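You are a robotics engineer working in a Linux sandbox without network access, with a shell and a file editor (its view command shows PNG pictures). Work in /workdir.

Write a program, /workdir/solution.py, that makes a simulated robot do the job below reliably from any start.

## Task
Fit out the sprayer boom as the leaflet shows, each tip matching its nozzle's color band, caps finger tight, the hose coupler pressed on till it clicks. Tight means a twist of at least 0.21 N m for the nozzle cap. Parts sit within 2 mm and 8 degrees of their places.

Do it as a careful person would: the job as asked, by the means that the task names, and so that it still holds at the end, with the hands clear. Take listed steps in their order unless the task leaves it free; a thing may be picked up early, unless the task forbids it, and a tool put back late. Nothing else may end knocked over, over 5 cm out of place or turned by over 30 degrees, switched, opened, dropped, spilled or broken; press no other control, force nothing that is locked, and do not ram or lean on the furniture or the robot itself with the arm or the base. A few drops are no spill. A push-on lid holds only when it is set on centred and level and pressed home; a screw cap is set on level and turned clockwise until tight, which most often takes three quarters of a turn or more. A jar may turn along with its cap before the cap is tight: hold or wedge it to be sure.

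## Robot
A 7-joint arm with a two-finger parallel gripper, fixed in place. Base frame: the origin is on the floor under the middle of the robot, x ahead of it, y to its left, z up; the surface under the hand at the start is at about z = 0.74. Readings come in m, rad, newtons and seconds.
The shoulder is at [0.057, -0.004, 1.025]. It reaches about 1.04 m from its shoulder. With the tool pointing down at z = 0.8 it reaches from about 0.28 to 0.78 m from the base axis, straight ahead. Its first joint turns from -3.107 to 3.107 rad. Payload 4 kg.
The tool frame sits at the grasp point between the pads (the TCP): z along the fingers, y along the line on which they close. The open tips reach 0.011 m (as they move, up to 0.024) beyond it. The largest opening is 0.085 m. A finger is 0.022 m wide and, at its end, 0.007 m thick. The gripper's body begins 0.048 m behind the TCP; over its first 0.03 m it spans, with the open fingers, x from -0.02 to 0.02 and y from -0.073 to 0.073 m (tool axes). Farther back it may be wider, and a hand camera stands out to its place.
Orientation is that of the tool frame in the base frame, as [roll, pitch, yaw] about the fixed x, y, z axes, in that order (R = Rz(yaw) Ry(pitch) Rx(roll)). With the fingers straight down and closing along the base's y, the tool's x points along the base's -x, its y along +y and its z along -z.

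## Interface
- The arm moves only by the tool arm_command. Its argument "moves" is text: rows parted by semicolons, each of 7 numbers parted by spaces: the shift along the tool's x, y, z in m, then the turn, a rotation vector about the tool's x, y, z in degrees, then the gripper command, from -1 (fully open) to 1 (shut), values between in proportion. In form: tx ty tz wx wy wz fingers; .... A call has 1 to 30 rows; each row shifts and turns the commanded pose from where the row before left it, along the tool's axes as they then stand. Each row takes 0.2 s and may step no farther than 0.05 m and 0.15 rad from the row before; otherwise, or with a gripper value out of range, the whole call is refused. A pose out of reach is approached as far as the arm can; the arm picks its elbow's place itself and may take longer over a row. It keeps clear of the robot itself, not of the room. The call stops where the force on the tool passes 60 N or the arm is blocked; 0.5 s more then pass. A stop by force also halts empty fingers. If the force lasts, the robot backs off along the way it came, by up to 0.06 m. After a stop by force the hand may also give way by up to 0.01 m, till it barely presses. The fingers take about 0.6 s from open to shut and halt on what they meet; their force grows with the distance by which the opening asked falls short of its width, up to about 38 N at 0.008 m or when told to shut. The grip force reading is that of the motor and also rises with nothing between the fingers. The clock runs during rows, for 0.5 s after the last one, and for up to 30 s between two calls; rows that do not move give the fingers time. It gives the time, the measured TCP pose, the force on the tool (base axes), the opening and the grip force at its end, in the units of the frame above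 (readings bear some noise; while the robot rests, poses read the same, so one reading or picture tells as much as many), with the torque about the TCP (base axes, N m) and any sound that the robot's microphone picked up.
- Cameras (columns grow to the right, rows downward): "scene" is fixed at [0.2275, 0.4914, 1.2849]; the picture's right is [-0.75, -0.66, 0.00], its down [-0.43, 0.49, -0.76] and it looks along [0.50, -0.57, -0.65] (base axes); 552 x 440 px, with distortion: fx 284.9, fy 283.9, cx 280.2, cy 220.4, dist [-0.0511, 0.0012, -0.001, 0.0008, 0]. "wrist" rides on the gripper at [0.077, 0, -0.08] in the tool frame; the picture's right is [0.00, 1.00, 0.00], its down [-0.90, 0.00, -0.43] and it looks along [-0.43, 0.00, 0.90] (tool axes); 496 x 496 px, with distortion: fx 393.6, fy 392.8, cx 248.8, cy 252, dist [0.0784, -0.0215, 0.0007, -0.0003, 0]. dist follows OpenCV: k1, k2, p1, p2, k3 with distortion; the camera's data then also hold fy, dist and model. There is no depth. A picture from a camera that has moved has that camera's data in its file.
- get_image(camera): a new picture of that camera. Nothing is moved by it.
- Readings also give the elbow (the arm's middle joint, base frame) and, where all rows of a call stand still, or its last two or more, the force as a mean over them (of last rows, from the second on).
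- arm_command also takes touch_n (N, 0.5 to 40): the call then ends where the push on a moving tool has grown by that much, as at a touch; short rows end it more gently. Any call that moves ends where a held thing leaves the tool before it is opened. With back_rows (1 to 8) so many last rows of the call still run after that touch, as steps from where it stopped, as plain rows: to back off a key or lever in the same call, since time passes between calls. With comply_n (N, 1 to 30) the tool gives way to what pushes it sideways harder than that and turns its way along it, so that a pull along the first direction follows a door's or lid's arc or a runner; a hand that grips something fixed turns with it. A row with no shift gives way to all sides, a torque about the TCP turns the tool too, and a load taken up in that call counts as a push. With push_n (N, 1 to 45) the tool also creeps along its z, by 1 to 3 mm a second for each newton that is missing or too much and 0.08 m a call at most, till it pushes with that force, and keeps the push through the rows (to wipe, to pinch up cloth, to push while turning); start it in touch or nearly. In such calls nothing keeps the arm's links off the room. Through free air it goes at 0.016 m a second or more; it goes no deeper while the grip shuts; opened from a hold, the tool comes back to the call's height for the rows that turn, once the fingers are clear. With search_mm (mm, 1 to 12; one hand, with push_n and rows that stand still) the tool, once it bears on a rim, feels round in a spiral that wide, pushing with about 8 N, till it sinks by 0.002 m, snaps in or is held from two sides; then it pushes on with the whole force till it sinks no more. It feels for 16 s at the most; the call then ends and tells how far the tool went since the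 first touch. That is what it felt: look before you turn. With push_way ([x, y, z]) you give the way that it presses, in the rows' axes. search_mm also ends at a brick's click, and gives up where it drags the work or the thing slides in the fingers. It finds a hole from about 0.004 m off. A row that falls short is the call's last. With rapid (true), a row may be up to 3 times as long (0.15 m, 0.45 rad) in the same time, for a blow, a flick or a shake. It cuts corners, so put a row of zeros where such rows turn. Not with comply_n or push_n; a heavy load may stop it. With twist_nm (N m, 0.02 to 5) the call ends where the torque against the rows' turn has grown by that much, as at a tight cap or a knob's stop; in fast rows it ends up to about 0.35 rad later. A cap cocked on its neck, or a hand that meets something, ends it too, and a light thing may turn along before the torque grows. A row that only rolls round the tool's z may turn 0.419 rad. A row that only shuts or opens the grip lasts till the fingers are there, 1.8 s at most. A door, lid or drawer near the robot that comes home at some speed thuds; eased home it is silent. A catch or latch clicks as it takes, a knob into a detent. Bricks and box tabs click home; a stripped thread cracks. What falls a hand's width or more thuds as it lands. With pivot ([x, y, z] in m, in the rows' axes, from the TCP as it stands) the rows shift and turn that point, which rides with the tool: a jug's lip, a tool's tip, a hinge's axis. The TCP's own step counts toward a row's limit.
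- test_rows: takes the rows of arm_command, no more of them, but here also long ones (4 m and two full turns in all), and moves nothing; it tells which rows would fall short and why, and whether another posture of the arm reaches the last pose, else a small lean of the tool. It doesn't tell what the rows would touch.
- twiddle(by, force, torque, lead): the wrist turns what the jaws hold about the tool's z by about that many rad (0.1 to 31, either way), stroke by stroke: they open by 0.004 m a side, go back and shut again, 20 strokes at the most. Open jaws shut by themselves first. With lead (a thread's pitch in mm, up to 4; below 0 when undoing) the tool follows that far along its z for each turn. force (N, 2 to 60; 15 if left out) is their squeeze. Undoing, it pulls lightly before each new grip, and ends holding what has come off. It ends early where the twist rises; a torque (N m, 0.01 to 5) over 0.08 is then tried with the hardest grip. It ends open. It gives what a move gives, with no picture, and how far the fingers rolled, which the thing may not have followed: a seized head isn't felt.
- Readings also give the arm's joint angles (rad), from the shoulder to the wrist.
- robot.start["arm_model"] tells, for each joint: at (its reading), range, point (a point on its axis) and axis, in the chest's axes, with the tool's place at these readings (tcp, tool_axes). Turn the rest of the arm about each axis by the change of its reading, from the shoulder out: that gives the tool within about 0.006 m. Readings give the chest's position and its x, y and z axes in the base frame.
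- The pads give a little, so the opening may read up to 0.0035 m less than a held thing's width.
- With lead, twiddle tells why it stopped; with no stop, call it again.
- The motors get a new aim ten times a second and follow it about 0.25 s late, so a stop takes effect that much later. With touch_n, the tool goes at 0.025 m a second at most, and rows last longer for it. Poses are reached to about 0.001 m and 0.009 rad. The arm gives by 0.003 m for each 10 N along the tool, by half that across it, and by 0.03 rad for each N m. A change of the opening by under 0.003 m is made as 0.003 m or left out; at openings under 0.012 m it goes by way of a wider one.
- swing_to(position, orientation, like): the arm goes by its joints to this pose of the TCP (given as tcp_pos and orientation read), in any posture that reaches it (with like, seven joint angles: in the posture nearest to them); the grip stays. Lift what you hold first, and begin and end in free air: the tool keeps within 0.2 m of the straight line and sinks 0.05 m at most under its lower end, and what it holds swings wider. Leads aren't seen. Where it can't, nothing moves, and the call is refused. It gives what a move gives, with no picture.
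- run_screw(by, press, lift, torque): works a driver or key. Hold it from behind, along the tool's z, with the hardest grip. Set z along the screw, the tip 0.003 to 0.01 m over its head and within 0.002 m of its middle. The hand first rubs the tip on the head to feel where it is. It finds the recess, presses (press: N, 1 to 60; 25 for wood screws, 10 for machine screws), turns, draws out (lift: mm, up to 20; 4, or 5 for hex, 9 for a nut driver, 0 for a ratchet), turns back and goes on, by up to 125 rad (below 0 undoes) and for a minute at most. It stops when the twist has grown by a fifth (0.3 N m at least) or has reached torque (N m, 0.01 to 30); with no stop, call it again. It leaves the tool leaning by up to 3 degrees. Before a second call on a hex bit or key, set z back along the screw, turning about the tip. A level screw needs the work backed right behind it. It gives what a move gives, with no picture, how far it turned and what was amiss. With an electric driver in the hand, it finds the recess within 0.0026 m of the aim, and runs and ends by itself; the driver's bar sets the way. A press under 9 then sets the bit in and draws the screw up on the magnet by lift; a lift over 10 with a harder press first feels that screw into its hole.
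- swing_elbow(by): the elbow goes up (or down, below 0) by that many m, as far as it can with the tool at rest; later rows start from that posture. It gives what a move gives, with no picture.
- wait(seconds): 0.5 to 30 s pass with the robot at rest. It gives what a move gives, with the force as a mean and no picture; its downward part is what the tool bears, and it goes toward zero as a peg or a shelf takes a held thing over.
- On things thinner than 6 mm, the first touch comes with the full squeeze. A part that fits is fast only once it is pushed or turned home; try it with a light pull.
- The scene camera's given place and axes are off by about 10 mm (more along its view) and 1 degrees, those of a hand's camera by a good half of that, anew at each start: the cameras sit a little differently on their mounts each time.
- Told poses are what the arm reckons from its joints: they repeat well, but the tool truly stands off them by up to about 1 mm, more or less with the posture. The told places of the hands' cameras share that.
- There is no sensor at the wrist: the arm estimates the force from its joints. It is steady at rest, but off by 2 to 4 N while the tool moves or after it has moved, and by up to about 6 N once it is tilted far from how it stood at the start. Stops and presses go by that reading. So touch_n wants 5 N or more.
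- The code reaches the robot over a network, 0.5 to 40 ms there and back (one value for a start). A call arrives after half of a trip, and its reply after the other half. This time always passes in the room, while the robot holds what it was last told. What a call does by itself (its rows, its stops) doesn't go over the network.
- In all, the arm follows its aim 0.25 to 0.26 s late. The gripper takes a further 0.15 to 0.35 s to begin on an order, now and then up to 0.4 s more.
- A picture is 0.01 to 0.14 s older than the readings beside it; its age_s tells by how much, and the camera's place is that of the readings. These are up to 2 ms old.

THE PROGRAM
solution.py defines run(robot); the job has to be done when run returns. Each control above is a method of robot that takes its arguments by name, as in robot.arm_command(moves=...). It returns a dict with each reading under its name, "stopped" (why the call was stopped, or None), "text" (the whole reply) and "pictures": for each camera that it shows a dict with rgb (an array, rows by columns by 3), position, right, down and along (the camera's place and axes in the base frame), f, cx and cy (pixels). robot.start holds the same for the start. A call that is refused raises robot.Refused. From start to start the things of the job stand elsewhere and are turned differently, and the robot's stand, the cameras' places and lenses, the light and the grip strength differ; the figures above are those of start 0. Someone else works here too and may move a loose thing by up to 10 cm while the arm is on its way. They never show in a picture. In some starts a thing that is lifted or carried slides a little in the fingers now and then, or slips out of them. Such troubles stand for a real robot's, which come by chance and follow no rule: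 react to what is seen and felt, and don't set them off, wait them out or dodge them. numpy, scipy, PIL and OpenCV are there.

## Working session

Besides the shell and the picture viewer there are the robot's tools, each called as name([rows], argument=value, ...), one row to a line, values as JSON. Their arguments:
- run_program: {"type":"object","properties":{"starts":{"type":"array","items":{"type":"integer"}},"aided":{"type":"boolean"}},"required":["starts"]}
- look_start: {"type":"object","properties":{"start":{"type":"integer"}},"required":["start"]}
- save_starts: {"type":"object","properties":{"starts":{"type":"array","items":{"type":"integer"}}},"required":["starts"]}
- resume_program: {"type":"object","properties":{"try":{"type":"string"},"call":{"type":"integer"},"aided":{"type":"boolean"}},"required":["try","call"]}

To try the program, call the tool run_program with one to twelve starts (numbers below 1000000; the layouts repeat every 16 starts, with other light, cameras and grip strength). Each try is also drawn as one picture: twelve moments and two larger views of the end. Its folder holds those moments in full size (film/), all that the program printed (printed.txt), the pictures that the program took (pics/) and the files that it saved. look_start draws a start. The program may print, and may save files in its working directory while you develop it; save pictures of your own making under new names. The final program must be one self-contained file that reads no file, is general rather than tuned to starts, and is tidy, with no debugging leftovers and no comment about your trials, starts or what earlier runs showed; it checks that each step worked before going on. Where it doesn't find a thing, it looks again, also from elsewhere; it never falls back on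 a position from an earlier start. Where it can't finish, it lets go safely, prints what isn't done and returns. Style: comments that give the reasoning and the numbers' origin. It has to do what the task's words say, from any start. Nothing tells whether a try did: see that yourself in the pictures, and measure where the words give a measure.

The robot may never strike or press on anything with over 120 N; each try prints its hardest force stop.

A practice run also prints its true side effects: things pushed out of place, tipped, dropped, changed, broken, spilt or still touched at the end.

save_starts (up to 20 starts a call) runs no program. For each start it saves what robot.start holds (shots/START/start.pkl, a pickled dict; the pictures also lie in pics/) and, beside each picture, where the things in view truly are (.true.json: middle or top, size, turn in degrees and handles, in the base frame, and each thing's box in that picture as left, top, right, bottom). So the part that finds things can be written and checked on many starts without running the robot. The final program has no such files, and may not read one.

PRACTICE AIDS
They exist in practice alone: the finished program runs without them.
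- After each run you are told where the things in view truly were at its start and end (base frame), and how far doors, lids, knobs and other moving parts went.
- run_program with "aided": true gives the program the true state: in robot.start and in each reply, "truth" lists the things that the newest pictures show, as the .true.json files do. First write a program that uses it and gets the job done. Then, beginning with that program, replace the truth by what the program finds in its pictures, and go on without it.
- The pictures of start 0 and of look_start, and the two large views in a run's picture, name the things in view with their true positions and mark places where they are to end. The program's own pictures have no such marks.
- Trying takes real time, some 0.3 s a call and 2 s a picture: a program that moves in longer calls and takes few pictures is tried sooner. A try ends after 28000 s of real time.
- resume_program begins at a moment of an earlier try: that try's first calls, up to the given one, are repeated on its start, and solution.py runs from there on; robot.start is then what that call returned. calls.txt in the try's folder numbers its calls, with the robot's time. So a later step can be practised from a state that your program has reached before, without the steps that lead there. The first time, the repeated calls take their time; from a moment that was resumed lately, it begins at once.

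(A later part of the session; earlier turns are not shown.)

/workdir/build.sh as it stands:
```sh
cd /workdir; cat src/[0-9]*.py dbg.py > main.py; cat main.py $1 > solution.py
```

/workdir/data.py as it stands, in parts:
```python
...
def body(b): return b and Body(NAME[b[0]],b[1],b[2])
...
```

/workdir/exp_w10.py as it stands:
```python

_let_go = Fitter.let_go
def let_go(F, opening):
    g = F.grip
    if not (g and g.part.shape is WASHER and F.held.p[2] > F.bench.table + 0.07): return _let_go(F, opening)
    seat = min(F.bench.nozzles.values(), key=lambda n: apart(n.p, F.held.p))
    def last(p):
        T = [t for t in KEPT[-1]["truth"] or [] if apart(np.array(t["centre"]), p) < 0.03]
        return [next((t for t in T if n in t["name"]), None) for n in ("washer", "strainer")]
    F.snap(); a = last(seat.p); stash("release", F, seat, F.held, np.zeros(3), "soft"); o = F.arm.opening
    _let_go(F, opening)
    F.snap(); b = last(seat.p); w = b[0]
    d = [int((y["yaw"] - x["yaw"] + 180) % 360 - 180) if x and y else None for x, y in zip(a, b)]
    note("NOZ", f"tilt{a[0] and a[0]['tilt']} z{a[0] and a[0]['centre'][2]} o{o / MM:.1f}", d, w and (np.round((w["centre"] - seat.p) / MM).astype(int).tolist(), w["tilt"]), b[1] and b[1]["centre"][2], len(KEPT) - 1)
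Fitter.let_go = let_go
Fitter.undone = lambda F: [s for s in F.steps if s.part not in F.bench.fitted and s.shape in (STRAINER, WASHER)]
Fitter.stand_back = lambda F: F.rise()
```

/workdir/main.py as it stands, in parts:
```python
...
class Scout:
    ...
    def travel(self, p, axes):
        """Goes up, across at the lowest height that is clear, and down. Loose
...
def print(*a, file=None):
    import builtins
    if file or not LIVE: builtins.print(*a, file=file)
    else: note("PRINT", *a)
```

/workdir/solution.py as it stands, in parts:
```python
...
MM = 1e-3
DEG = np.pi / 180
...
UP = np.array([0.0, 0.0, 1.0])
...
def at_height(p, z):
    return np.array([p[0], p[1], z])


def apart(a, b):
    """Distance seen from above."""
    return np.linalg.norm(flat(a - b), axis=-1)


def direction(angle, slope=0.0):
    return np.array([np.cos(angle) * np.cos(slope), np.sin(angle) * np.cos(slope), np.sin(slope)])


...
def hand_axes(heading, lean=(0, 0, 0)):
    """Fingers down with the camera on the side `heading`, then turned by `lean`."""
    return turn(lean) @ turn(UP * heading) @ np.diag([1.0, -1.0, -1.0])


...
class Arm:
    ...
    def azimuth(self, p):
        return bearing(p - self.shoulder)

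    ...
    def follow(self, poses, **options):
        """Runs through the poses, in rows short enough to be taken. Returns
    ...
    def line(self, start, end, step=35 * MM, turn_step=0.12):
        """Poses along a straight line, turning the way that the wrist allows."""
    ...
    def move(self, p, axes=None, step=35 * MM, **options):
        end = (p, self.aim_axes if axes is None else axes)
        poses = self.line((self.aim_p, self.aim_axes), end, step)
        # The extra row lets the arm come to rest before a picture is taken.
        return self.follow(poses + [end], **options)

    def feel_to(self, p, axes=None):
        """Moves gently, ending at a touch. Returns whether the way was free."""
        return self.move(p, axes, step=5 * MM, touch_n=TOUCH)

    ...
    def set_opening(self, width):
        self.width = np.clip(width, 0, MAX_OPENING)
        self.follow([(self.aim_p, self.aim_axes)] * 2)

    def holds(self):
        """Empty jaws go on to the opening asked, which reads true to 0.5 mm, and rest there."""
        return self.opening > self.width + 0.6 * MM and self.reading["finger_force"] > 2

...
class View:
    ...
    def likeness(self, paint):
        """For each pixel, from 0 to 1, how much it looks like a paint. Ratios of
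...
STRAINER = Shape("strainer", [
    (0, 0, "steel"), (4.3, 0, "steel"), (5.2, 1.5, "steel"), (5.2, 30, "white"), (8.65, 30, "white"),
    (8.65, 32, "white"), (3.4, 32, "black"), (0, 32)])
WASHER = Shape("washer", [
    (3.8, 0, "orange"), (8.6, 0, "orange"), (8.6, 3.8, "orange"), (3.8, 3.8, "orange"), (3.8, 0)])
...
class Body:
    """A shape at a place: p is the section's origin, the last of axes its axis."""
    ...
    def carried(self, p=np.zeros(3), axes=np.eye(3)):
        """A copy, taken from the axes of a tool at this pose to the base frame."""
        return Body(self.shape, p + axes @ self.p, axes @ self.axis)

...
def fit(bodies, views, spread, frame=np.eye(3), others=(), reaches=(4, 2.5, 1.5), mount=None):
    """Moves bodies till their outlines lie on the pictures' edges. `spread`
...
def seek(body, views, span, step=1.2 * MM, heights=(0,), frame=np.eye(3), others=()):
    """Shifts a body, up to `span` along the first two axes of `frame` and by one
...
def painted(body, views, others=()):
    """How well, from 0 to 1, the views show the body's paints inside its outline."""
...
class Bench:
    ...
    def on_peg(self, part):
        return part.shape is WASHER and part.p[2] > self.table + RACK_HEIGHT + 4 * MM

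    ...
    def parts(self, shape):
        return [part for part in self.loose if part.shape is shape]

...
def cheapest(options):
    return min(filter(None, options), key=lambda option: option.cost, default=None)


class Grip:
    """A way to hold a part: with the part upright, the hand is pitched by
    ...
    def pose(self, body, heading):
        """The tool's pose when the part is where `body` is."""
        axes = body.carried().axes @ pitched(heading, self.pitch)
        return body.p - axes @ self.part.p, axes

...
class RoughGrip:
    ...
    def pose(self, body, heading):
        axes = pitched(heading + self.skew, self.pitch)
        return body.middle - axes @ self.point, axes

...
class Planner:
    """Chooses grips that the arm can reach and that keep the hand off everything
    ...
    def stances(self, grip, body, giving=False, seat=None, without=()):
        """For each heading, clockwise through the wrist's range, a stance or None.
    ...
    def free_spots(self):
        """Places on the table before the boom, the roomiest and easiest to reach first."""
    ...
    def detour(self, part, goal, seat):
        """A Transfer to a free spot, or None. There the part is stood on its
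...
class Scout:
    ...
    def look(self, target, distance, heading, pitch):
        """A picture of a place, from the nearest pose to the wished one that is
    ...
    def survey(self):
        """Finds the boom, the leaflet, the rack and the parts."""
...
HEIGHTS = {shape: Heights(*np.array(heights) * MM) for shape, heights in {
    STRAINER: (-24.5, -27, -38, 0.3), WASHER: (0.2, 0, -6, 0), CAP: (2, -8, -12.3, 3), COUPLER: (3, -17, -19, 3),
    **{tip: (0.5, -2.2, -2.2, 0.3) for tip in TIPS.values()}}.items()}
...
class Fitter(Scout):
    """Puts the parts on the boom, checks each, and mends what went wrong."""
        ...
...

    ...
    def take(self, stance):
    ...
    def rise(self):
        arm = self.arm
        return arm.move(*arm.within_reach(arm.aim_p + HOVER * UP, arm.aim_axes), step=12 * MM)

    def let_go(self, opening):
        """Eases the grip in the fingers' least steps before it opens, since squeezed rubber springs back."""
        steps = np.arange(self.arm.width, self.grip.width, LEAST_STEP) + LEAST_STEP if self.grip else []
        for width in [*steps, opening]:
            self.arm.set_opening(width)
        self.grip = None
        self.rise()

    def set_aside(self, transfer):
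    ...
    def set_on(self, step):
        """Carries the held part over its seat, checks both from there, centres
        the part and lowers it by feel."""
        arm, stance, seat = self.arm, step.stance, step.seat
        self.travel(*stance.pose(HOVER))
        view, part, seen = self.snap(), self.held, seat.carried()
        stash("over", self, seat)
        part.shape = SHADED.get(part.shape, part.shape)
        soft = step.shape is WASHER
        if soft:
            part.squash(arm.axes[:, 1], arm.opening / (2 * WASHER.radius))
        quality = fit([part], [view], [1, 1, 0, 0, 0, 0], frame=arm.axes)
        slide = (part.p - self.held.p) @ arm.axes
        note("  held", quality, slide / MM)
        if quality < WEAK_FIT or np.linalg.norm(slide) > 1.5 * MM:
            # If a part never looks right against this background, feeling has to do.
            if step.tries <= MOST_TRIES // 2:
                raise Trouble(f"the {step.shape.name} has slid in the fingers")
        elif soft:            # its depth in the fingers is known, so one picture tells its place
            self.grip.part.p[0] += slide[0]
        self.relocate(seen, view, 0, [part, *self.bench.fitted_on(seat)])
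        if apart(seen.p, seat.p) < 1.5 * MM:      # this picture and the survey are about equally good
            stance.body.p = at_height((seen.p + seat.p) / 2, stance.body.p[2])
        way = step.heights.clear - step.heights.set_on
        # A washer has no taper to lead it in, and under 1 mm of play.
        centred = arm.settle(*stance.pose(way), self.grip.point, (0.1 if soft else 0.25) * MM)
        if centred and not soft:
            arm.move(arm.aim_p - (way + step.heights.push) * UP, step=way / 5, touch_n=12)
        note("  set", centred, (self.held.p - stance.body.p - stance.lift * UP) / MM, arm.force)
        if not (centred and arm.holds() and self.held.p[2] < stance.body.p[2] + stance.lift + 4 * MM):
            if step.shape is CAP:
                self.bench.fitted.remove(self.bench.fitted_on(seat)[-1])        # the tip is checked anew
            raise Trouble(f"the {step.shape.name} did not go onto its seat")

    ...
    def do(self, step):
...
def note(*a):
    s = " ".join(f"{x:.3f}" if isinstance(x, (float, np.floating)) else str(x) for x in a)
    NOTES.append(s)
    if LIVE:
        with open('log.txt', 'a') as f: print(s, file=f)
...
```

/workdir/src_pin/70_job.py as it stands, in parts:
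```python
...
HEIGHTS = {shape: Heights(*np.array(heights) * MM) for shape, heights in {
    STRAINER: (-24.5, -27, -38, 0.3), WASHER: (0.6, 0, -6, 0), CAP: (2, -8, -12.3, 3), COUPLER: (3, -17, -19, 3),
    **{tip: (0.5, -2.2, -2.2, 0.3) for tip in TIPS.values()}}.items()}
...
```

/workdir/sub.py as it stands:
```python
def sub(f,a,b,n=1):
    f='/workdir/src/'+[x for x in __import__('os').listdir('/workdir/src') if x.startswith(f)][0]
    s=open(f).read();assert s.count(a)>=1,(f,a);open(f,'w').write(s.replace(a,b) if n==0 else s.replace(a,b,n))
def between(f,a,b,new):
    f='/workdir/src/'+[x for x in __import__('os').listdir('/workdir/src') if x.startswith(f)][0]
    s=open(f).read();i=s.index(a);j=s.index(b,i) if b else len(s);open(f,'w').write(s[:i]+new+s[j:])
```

View /workdir/v/c.png

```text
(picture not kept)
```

```bash
cd /workdir && python - <<'EOF'
from sub import *
between('70','''        trial = body.carried()
        seek(trial''','''        note("  relocate"''','''        def likeness(trial):
            edges = fit([trial], [view], [2, 2, 0, 0, 0, 5 * body.lying], others=others)
            # Under the hand a lying strainer mirrors only wood, so its outline has to do.
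            return edges * max(painted(trial, [view], others), 0.8 * (body.shape is STRAINER and body.lying))

        trials = [body.carried(), body.carried()]
        seek(trials[1], [view], span, others=others)
        quality, trial = max(((likeness(trial), trial) for trial in trials), key=lambda entry: entry[0])
''')
EOF
cat > exp_w11.py <<'EOF'

def run(robot):
    F = Fitter(robot); F.survey(); arm, B = F.arm, F.bench; F.planner = P = Planner(arm, B, F.mount)
    rng = np.random.default_rng()
    def truth(p, r=0.04):
        T = [t for t in robot.get_image(camera="wrist")["truth"] if "washer" in t["name"] and apart(np.array(t["centre"]), p) < r and (r < 0.1 or t["centre"][2] < 0.744)]
        return T[0] if T else None
    seat = B.nozzles["red"]; part = None
    V = [(a, b) for a in (8.5, 11.5, 13) for b in (35, 12)]
    for n in range(30):
        try:
            asked, speed = V[n % 6]
            if part is None:
                pegs = [b for b in B.parts(WASHER) if B.on_peg(b)]
                if not pegs: break
                F.set_aside(cheapest(P.detour(b, Body(WASHER, seat.p), seat) for b in pegs)); part = B.loose[-1]
            g = Grip(part, 0, 0); S = [s for s in P.stances(g, part) if s and s.cost < 1.2]
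            if not S: part = None; continue
            so = arm.set_opening
            arm.set_opening = lambda w: so(max(w, (11.5 if asked == 11.5 else 8.5) * MM))
            s = S[rng.integers(len(S))]
            try: F.take(s)
            finally: arm.set_opening = so
            if asked == 13: arm.set_opening(13 * MM)
            w = truth(arm.p); tip = arm.p + arm.axes @ g.point; z0 = round((w["centre"][2] - tip[2]) / MM, 1) if w else 99; t0 = w["tilt"] if w else 99; o0 = arm.opening
            spot = P.free_spots()[0]; h = arm.azimuth(spot) + rng.uniform(-1, 1); A = hand_axes(h)
            p, _ = g.pose(Body(WASHER, spot), h)
            legs = [(at_height(arm.aim_p, 0.9), arm.aim_axes), (at_height(p, 0.9) + 0.1 * direction(B.heading), hand_axes(h + 0.7)), (at_height(p, 0.9), A), (p + 0.03 * UP, A)]
            lost = next((k for k, (q, axes) in enumerate(legs) if not arm.follow(arm.line((arm.aim_p, arm.aim_axes), (q, axes), speed * MM, 0.12 * speed / 35) + [(q, axes)])), -1)
            w = truth(arm.p); tip = arm.p + arm.axes @ g.point
            note("CARRY", asked, speed, "lost" if lost >= 0 else "ok", lost, (arm.reading["stopped"] or "")[11:18], "z", z0, round((w["centre"][2] - tip[2]) / MM, 1) if w else 99, "tilt", t0, w and w["tilt"], round(o0 / MM, 1), round(arm.opening / MM, 1))
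            if arm.holds():
                arm.move(p + 0.03 * UP, A); arm.feel_to(p + MM * UP, A); F.let_go(0.03); part = Body(WASHER, spot); B.loose.append(part); continue
        except Trouble as e: note("CARRY", asked, speed, "trouble", e)
        F.grip = None; arm.set_opening(0.07); F.rise(); B.loose = [b for b in B.loose if b is not part]
        F.look(at_height(arm.p, B.table), 0.33, arm.azimuth(arm.p), -15 * DEG); w = truth(arm.p, 0.3); part = None
        if w: part = Body(WASHER, at_height(np.array(w["centre"]), B.table)); B.loose.append(part)
EOF
sh build.sh exp_w11.py; python -m py_compile solution.py
```

```text
(no output)
```

run_program(starts=[659,662,667,681,682,688], aided=true)

```text
start 659: the program ran to its end; ended at 974 s after 534 calls; force stops 0; side effects: none; picture: runs/058_start659/film.png
truly, at the start (base frame, m): nozzle strainer middle [0.719, 0.443, 0.756], turned 19.0 degrees; sealing washer middle [0.646, 0.339, 0.769], turned -96.0 degrees; red spray tip middle [0.634, 0.133, 0.748], turned -163.0 degrees; nozzle strainer middle [0.626, 0.2, 0.756], turned 107.0 degrees; sealing washer middle [0.642, 0.299, 0.769], turned -96.0 degrees; yellow spray tip middle [0.517, 0.254, 0.748], turned 151.0 degrees; nozzle strainer middle [0.543, 0.419, 0.756], turned 114.0 degrees; sealing washer middle [0.638, 0.259, 0.769], turned -96.0 degrees; blue spray tip middle [0.537, 0.012, 0.748], turned -98.0 degrees; nozzle cap middle [0.581, 0.066, 0.748], turned 178.0 degrees; nozzle cap middle [0.554, -0.097, 0.748], turned -163.0 degrees; nozzle cap middle [0.579, 0.13, 0.748], turned -128.0 degrees; hose coupler middle [0.65, -0.162, 0.755], turned 173.0 degrees; nozzle rack middle [0.648, 0.358, 0.756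], turned -96.0 degrees
truly, at the end (base frame, m): nozzle strainer middle [0.719, 0.443, 0.756], turned 19.0 degrees; sealing washer middle [0.623, -0.03, 0.746], turned 96.0 degrees; red spray tip middle [0.634, 0.133, 0.748], turned -163.0 degrees; nozzle strainer middle [0.626, 0.2, 0.756], turned 107.0 degrees; sealing washer middle [0.609, 0.059, 0.749], turned 141.0 degrees; yellow spray tip middle [0.517, 0.254, 0.748], turned 151.0 degrees; nozzle strainer middle [0.543, 0.419, 0.756], turned 114.0 degrees; blue spray tip middle [0.537, 0.012, 0.748], turned -98.0 degrees; nozzle cap middle [0.581, 0.066, 0.748], turned 178.0 degrees; nozzle cap middle [0.554, -0.097, 0.748], turned -163.0 degrees; nozzle cap middle [0.579, 0.13, 0.748], turned -128.0 degrees; hose coupler middle [0.65, -0.162, 0.755], turned 173.0 degrees; leaflet middle [0.964, 0.158, 0.873], turned -82.0 degrees; nozzle rack middle [0.648, 0.358, 0.756], turned -96.0 degrees

start 662: the program ran to its end; ended at 846 s after 458 calls; force stops 0; side effects: none; picture: runs/058_start662/film.png
truly, at the start (base frame, m): nozzle strainer middle [0.555, 0.542, 0.756], turned -102.0 degrees; sealing washer middle [0.522, 0.341, 0.769], turned -82.0 degrees; red spray tip middle [0.501, 0.111, 0.748], turned -137.0 degrees; nozzle strainer middle [0.404, 0.277, 0.756], turned 123.0 degrees; sealing washer middle [0.527, 0.301, 0.769], turned -82.0 degrees; yellow spray tip middle [0.398, 0.073, 0.748], turned 98.0 degrees; nozzle strainer middle [0.448, 0.257, 0.756], turned 102.0 degrees; sealing washer middle [0.533, 0.261, 0.769], turned -82.0 degrees; blue spray tip middle [0.447, 0.079, 0.748], turned 65.0 degrees; nozzle cap middle [0.594, -0.116, 0.748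], turned -117.0 degrees; nozzle cap middle [0.416, -0.007, 0.748], turned 25.0 degrees; nozzle cap middle [0.463, 0.175, 0.748], turned -114.0 degrees; hose coupler middle [0.491, -0.086, 0.755], turned 43.0 degrees
truly, at the end (base frame, m):

start 667: the program ran to its end; ended at 1227 s after 664 calls; force stops 0; side effects: none; picture: runs/058_start667/film.png
truly, at the start (base frame, m): nozzle strainer middle [0.659, 0.45, 0.756], turned -179.0 degrees; sealing washer middle [0.631, 0.367, 0.769], turned -87.0 degrees; red spray tip middle [0.689, 0.294, 0.748], turned 14.0 degrees; nozzle strainer middle [0.5, 0.398, 0.756], turned -43.0 degrees; sealing washer middle [0.633, 0.327, 0.769], turned -87.0 degrees; yellow spray tip middle [0.554, -0.004, 0.748], turned 151.0 degrees; nozzle strainer middle [0.654, 0.139, 0.756], turned -46.0 degrees; sealing washer middle [0.635, 0.287, 0.769], turned -87.0 degrees; blue spray tip middle [0.535, 0.062, 0.748], turned 131.0 degrees; nozzle cap middle [0.671, -0.053, 0.748], turned -167.0 degrees; nozzle cap middle [0.527, 0.307, 0.748], turned 45.0 degrees; nozzle cap middle [0.511, 0.127, 0.748], turned 122.0 degrees; hose coupler middle [0.637, 0.196, 0.755], turned -95.0 degrees; nozzle rack middle [0.63, 0.387, 0.756], turned -87.0 degrees
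truly, at the end (base frame, m): nozzle strainer middle [0.659, 0.45, 0.756], turned -179.0 degrees; red spray tip middle [0.689, 0.294, 0.748], turned 14.0 degrees; nozzle strainer middle [0.5, 0.398, 0.756], turned -43.0 degrees; sealing washer middle [0.634, 0.061, 0.742], turned 150.0 degrees; yellow spray tip middle [0.554, -0.004, 0.748], turned 151.0 degrees; nozzle strainer middle [0.654, 0.139, 0.756], turned -46.0 degrees; blue spray tip middle [0.535, 0.062, 0.748], turned 131.0 degrees; nozzle cap middle [0.671, -0.053, 0.748], turned -167.0 degrees; nozzle cap middle [0.527, 0.307, 0.748], turned 45.0 degrees; nozzle cap middle [0.511, 0.127, 0.748], turned 122.0 degrees; hose coupler middle [0.637, 0.196, 0.755], turned -95.0 degrees; leaflet middle [0.958, 0.203, 0.873], turned -107.0 degrees; nozzle rack middle [0.63, 0.387, 0.756], turned -87.0 degrees

start 681: the program ran to its end; ended at 610 s after 325 calls; force stops 1, the hardest at 60 N; side effects: none; picture: runs/058_start681/film.png
truly, at the start (base frame, m): nozzle strainer middle [0.523, 0.491, 0.756], turned 141.0 degrees; sealing washer middle [0.464, 0.361, 0.769], turned -89.0 degrees; red spray tip middle [0.362, 0.079, 0.748], turned -131.0 degrees; nozzle strainer middle [0.489, 0.137, 0.756], turned -76.0 degrees; sealing washer middle [0.465, 0.321, 0.769], turned -89.0 degrees; yellow spray tip middle [0.525, 0.353, 0.748], turned 170.0 degrees; nozzle strainer middle [0.388, 0.451, 0.756], turned 52.0 degrees; sealing washer middle [0.465, 0.281, 0.769], turned -89.0 degrees; blue spray tip middle [0.659, 0.232, 0.748], turned -44.0 degrees; nozzle cap middle [0.448, 0.089, 0.748], turned -68.0 degrees; nozzle cap middle [0.458, 0.001, 0.748], turned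 -31.0 degrees; nozzle cap middle [0.379, 0.002, 0.748], turned 90.0 degrees; hose coupler middle [0.356, 0.317, 0.755], turned -95.0 degrees; nozzle rack middle [0.464, 0.381, 0.756], turned -89.0 degrees
truly, at the end (base frame, m):

start 682: the program ran to its end; ended at 1263 s after 704 calls; force stops 0; side effects: none; picture: runs/058_start682/film.png
truly, at the start (base frame, m): nozzle strainer middle [0.671, 0.412, 0.756], turned 72.0 degrees; sealing washer middle [0.476, 0.251, 0.769], turned -85.0 degrees; red spray tip middle [0.356, -0.052, 0.748], turned 98.0 degrees; nozzle strainer middle [0.352, 0.254, 0.756], turned -26.0 degrees; sealing washer middle [0.479, 0.211, 0.769], turned -85.0 degrees; yellow spray tip middle [0.487, 0.076, 0.748], turned 158.0 degrees; nozzle strainer middle [0.373, 0.194, 0.756], turned 74.0 degrees; sealing washer middle [0.483, 0.172, 0.769], turned -85.0 degrees; blue spray tip middle [0.534, 0.339, 0.748], turned 167.0 degrees; nozzle cap middle [0.36, 0.06, 0.748], turned -177.0 degrees; nozzle cap middle [0.613, -0.147, 0.748], turned -142.0 degrees; nozzle cap middle [0.436, -0.164, 0.748], turned 144.0 degrees; hose coupler middle [0.488, -0.025, 0.755], turned 36.0 degrees; nozzle rack middle [0.474, 0.271, 0.756], turned -85.0 degrees; leaflet middle [0.809, 0.271, 0.873], turned -92.0 degrees
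truly, at the end (base frame, m): nozzle strainer middle [0.671, 0.412, 0.756], turned 72.0 degrees; sealing washer middle [0.39, 0.308, 0.742], turned 171.0 degrees; red spray tip middle [0.356, -0.052, 0.748], turned 98.0 degrees; nozzle strainer middle [0.352, 0.254, 0.756], turned -26.0 degrees; sealing washer middle [0.384, 0.277, 0.746], turned 78.0 degrees; yellow spray tip middle [0.487, 0.076, 0.748], turned 158.0 degrees; nozzle strainer middle [0.373, 0.194, 0.756], turned 74.0 degrees; sealing washer middle [0.38, 0.271, 0.742], turned 58.0 degrees; blue spray tip middle [0.534, 0.339, 0.748], turned 167.0 degrees; nozzle cap middle [0.36, 0.06, 0.748], turned -177.0 degrees; nozzle cap middle [0.613, -0.147, 0.748], turned -142.0 degrees; nozzle cap middle [0.436, -0.164, 0.748], turned 144.0 degrees; hose coupler middle [0.488, -0.025, 0.755], turned 36.0 degrees; nozzle rack middle [0.474, 0.271, 0.756], turned -85.0 degrees; leaflet middle [0.809, 0.271, 0.873], turned -92.0 degrees

start 688: the program ran to its end; ended at 1261 s after 704 calls; force stops 1, the hardest at 60 N; side effects: none; picture: runs/058_start688/film.png
truly, at the start (base frame, m): nozzle strainer middle [0.416, 0.317, 0.756], turned -97.0 degrees; sealing washer middle [0.514, 0.279, 0.769], turned -94.0 degrees; red spray tip middle [0.446, 0.166, 0.748], turned 163.0 degrees; nozzle strainer middle [0.505, 0.018, 0.756], turned -42.0 degrees; sealing washer middle [0.511, 0.24, 0.769], turned -94.0 degrees; yellow spray tip middle [0.466, 0.094, 0.748], turned -65.0 degrees; nozzle strainer middle [0.5, 0.455, 0.756], turned -38.0 degrees; sealing washer middle [0.509, 0.2, 0.769], turned -94.0 degrees; blue spray tip middle [0.518, 0.076, 0.748], turned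 118.0 degrees; nozzle cap middle [0.423, -0.03, 0.748], turned -149.0 degrees; nozzle cap middle [0.336, 0.036, 0.748], turned 30.0 degrees; nozzle cap middle [0.364, -0.036, 0.748], turned -162.0 degrees; hose coupler middle [0.402, 0.051, 0.755], turned -171.0 degrees; nozzle rack middle [0.515, 0.299, 0.756], turned -94.0 degrees
truly, at the end (base frame, m): nozzle strainer middle [0.416, 0.317, 0.756], turned -97.0 degrees; sealing washer middle [0.472, 0.365, 0.749], turned -1.0 degrees; red spray tip middle [0.446, 0.166, 0.748], turned 163.0 degrees; sealing washer middle [0.332, 0.159, 0.749], turned -117.0 degrees; yellow spray tip middle [0.466, 0.094, 0.748], turned -65.0 degrees; nozzle strainer middle [0.5, 0.455, 0.756], turned -38.0 degrees; sealing washer middle [0.36, 0.313, 0.742], turned 84.0 degrees; blue spray tip middle [0.518, 0.076, 0.748], turned 118.0 degrees; nozzle cap middle [0.423, -0.03, 0.748], turned -149.0 degrees; nozzle cap middle [0.336, 0.036, 0.748], turned 30.0 degrees; nozzle cap middle [0.364, -0.036, 0.748], turned -162.0 degrees; hose coupler middle [0.402, 0.051, 0.755], turned -171.0 degrees; nozzle rack middle [0.515, 0.299, 0.756], turned -94.0 degrees
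```

```bash
cd /workdir && grep -h "^CARRY" runs/058_*/log.txt | awk '{print $2,$3,$4}' | sort -n | uniq -c; grep "^CARRY" runs/058_*/log.txt | grep -v " ok " | sed -E 's/runs.058_start//; s/.log.txt.CARRY//; s/00 / /g'; grep -h "^CARRY.* ok " runs/058_*/log.txt | awk '{print $2, $7, $8-$7, $10%180, $11%180}' | python -c "
import sys,numpy as np
R=np.array([l.split() for l in sys.stdin],float)
for a in set(R[:,0]): print(a,np.percentile(R[R[:,0]==a][:,1:],[0,10,50,90,100],axis=0).T.round(1).tolist())"
```

```text
     24 8.500 12 ok
      2 8.500 35 lost
     20 8.500 35 ok
      2 8.500 35 trouble
      3 11.500 12 lost
     21 11.500 12 ok
      4 11.500 35 lost
     19 11.500 35 ok
      1 11.500 35 trouble
     20 13 12 ok
      3 13 12 trouble
     23 13 35 ok
      1 13 35 trouble
659 11.5 12 lost 1 row 4:  z -0.2 99 tilt 180 None 14.0 10.800
659 13 12 trouble the washer is not where it was seen
659 11.5 35 trouble the washer is not where it was seen
659 13 35 trouble the washer is not where it was seen
662 11.5 35 lost 3 row 5:  z -0.2 99 tilt 0 None 13.6 10.800
667 8.5 35 lost 0 row 4:  z -0.7 99 tilt 0 None 12.9 7.400
667 11.5 35 lost 2 row 7:  z 0.1 -130.8 tilt 0 134 14.0 10.900
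667 11.5 12 lost 2 row 13: z 0.1 -136.4 tilt 180 180 14.4 11.300
667 11.5 35 lost 0 row 4:  z -0.2 -129.7 tilt 0 126 14.0 11.700
681 13 12 trouble the fingers met something on the way to the washer
682 13 12 trouble the washer is not between the pads
682 8.5 35 trouble the washer is not where it was seen
688 8.5 35 trouble the washer did not come up
688 11.5 35 lost 2 row 2:  z -0.9 99 tilt 180 None 13.6 10.500
688 8.5 35 lost 1 row 8:  z 0.0 99 tilt 0 None 12.2 8.800
688 11.5 12 lost 1 row 1:  z -0.4 -128.3 tilt 180 166 13.6 11.200
8.5 [[-1.3, -1.0, -0.5, 0.2, 99.0], [-22.5, -0.7, -0.1, 0.5, 0.9], [0.0, 0.0, 0.0, 1.0, 179.0], [0.0, 0.0, 0.0, 1.0, 179.0]]
11.5 [[-1.1, -0.8, -0.3, 0.2, 99.0], [-0.9, -0.6, -0.1, 0.3, 0.6], [0.0, 0.0, 0.0, 1.0, 99.0], [0.0, 0.0, 0.0, 1.0, 1.0]]
13.0 [[-50.3, -49.8, -49.3, -48.5, 99.0], [0.0, 18.2, 19.0, 148.0, 148.6], [0.0, 0.0, 0.0, 0.0, 99.0], [0.0, 0.0, 0.0, 0.0, 0.0]]
```

```bash
cd /workdir && grep -h -B3 -A2 "STOP.*force" runs/058_start68[18]/log.txt | cut -c1-260; cat > exp_w12.py <<'EOF'

def run(robot):
    F = Fitter(robot); F.survey(); arm, B = F.arm, F.bench; F.planner = P = Planner(arm, B, F.mount)
    so = arm.set_opening
    for first, then in ((13.5, (8.5, 0, 13.5, 16.6, 8.5)), (8.5, (0, 17.0, 8.5, 17.3, 8.5, 17.6, 8.5)), (16.6, (13, 8.5, 0))):
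        part = B.parts(WASHER)[0]; g = Grip(part, 0, 0)
        arm.set_opening = lambda w: so(first * MM)
        try: F.take(cheapest(P.stances(g, part)))
        except Trouble as e: note("SQ trouble", e, arm.opening); F.rise()
        arm.set_opening = so
        note("SQ first", first, arm.opening / MM, arm.reading["finger_force"])
        spot = P.free_spots()[0]; F.travel(*g.pose(Body(WASHER, spot + 8 * MM * UP), arm.azimuth(spot)))
        for w in then:
            so(w * MM); note("SQ", w, arm.opening / MM, arm.reading["finger_force"], bool(arm.reading["stopped"]))
        F.grip = None; F.let_go(0.03); B.loose.append(Body(WASHER, spot))
EOF
sh build.sh exp_w12.py
```

```text
   settle 1 [-0.043   0.3304 -0.2927]
  opening 13.100 23.000 [ 0.1214 -0.3946 -0.2072]
CARRY 8.500 12 ok -1  z -1.000 -0.900 tilt 0 0 13.100 13.100
  STOP stopped in row 2: the force on the tool passed its limit at 60 N (the readings are from after the stop); the commanded pose is now the measured one  stops so far: 1, the hardest at 60 N stopped in row 2: the force on the tool passed its limit at 60 N (t
  relocate 24 washer 0.982 [-0.0858 -2.234   0.    ]
   settle 1 [-0.2296 -0.1562 -0.0929]
--
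  relocate 37 washer 0.929 [ 0.1211 -0.3206  0.    ]
   settle 4 [ 0.1564 -0.3749 -0.1927]
  opening 17.300 17.700 [-0.1514  0.3782  0.1925]
  STOP stopped in row 11: the force on the tool changed by as much as was asked; the commanded pose now lies on the row's line, as far along as the tool got  stops so far: 1, the hardest at 60 N stopped in row 11: the force on the tool changed by as much as wa
  relocate 38 washer 0.982 [ 1.0982 -0.4644  0.    ]
  STOP stopped in row 5: the force on the tool changed by as much as was asked; the commanded pose now lies on the row's line, as far along as the tool got  stops so far: 1, the hardest at 60 N stopped in row 5: the force on the tool changed by as much as was 
CARRY 13 12 trouble the fingers met something on the way to the washer
--
   settle 2 [ 0.0074 -0.1993  0.1659]
  opening 13.600 13.600 [-0.1041  0.1302 -0.0657]
CARRY 11.500 35 ok -1  z 0.000 0.000 tilt 1 1 13.600 13.600
  STOP stopped in row 1: the force on the tool passed its limit at 60 N (the readings are from after the stop); the commanded pose is now the measured one  stops so far: 1, the hardest at 60 N stopped in row 1: the force on the tool passed its limit at 60 N (t
  relocate 25 washer 0.982 [0.1524 1.6728 0.    ]
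   settle 3 [ 0.28    0.3485 -0.2342]
```

run_program(starts=[682], aided=true)

```text
start 682: the program ran to its end; ended at 175 s after 93 calls; force stops 0; side effects: none; picture: runs/059_start682/film.png
truly, at the start (base frame, m): nozzle strainer middle [0.671, 0.412, 0.756], turned 72.0 degrees; sealing washer middle [0.476, 0.251, 0.769], turned -85.0 degrees; red spray tip middle [0.356, -0.052, 0.748], turned 98.0 degrees; nozzle strainer middle [0.352, 0.254, 0.756], turned -26.0 degrees; sealing washer middle [0.479, 0.211, 0.769], turned -85.0 degrees; yellow spray tip middle [0.487, 0.076, 0.748], turned 158.0 degrees; nozzle strainer middle [0.373, 0.194, 0.756], turned 74.0 degrees; sealing washer middle [0.483, 0.172, 0.769], turned -85.0 degrees; blue spray tip middle [0.534, 0.339, 0.748], turned 167.0 degrees; nozzle cap middle [0.36, 0.06, 0.748], turned -177.0 degrees; nozzle cap middle [0.613, -0.147, 0.748], turned -142.0 degrees; nozzle cap middle [0.436, -0.164, 0.748], turned 144.0 degrees; hose coupler middle [0.488, -0.025, 0.755], turned 36.0 degrees; nozzle rack middle [0.474, 0.271, 0.756], turned -85.0 degrees; leaflet middle [0.809, 0.271, 0.873], turned -92.0 degrees
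truly, at the end (base frame, m): nozzle strainer middle [0.671, 0.412, 0.756], turned 72.0 degrees; red spray tip middle [0.356, -0.052, 0.748], turned 98.0 degrees; nozzle strainer middle [0.352, 0.254, 0.756], turned -26.0 degrees; sealing washer middle [0.43, 0.03, 0.742], turned -130.0 degrees; yellow spray tip middle [0.487, 0.076, 0.748], turned 158.0 degrees; nozzle strainer middle [0.373, 0.194, 0.756], turned 74.0 degrees; sealing washer middle [0.39, 0.13, 0.742], turned -114.0 degrees; blue spray tip middle [0.534, 0.339, 0.748], turned 167.0 degrees; nozzle cap middle [0.36, 0.06, 0.748], turned -177.0 degrees; nozzle cap middle [0.613, -0.147, 0.748], turned -142.0 degrees; nozzle cap middle [0.436, -0.164, 0.748], turned 144.0 degrees; hose coupler middle [0.488, -0.025, 0.755], turned 36.0 degrees; nozzle rack middle [0.474, 0.271, 0.756], turned -85.0 degrees; leaflet middle [0.809, 0.271, 0.873], turned -92.0 degrees
```

```bash
cd /workdir && grep -h "^SQ" runs/059_*/log.txt
```

```text
SQ first 13.500 17.200 15.300
SQ 8.500 17.200 45.100 False
SQ 0 17.200 44.600 False
SQ 13.500 17.200 15.600 False
SQ 16.600 16.800 0.100 False
SQ 8.500 9.200 0.000 False
SQ first 8.500 17.200 33.300
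SQ 0 17.200 34.100 False
SQ 17.000 17.200 0.000 False
SQ 8.500 8.400 0.100 False
SQ 17.300 17.600 0.100 False
SQ 8.500 9.200 0.000 False
SQ 17.600 17.200 0.000 False
SQ 8.500 8.400 0.100 False
SQ trouble the washer is not between the pads 0.017
SQ first 16.600 17.200 3.200
SQ 13 17.200 15.500 False
SQ 8.500 17.200 44.800 False
SQ 0 17.200 45.000 False
```

```bash
cd /workdir && python - <<'EOF'
from sub import *
sub('70','''        soft = step.shape is WASHER
        if soft:
''','''        washer = step.shape is WASHER
        soft = washer and arm.opening < self.grip.width - 2 * MM
        if soft:
''')
sub('70','(0.1 if soft else 0.25)','(0.1 if washer else 0.25)')
sub('70','if centred and not soft:','if centred and not washer:')
sub('70','WASHER: (0.2, 0, -6, 0)','WASHER: (0.6, 0, -6, 0)')
EOF
cat > exp_w13.py <<'EOF'

def fast_go(F, opening):
    F.arm.set_opening(opening); F.grip = None; F.rise()
Fitter.let_go = fast_go
_detour = Planner.detour
Planner.detour = lambda P, part, *a: None if P.bench.on_peg(part) else _detour(P, part, *a)
EOF
cat exp_w10.py >> exp_w13.py; sh build.sh exp_w13.py; python -m py_compile solution.py; grep -l "opening + np.array\|springs back" runs/0*/solution.py | head -1; for n in 010 014 018 022 026; do f=$(ls runs/${n}_*/solution.py | head -1); echo $f; grep -A9 "def let_go" $f | cut -c1-140; done
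```

```text
runs/040_start17/solution.py
runs/010_start0/solution.py
runs/014_start0/solution.py
runs/018_start0/solution.py
    def let_go(self, stance):
        self.arm.set_opening(stance.opening)
        self.grip = None

    def rise(self):
        self.arm.move(*self.arm.within_reach(self.arm.aim_p + HOVER * UP, self.arm.aim_axes), step=15 * MM)

    def drop_in(self, seat, stance):
        free = self.arm.settle(*stance.pose(self.grip), self.grip.point)
        note("  drop", free, (self.held.p - stance.body.p) / MM)
runs/022_start5/solution.py
    def let_go(self, stance):
        self.arm.set_opening(stance.opening)
        self.grip = None

    def rise(self):
        self.arm.move(*self.arm.within_reach(self.arm.aim_p + HOVER * UP, self.arm.aim_axes), step=15 * MM)

    def drop_in(self, seat, stance):
        free = self.arm.settle(*stance.pose(self.grip), self.grip.point, 0.25 * MM)
        note("  drop", free, (self.held.p - stance.body.p) / MM)
runs/026_start1/solution.py
    def let_go(self, opening):
        self.arm.set_opening(opening)
        self.grip = None
        self.rise()

    def set_aside(self, transfer):
        take, give = transfer.take, transfer.give
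        note(" detour", take.grip.pitch / DEG, take.grip.point[0], take.cost, give.cost, give.body.p, give.body.axis)
        self.take(take)
        self.travel(*give.pose(HOVER))
```

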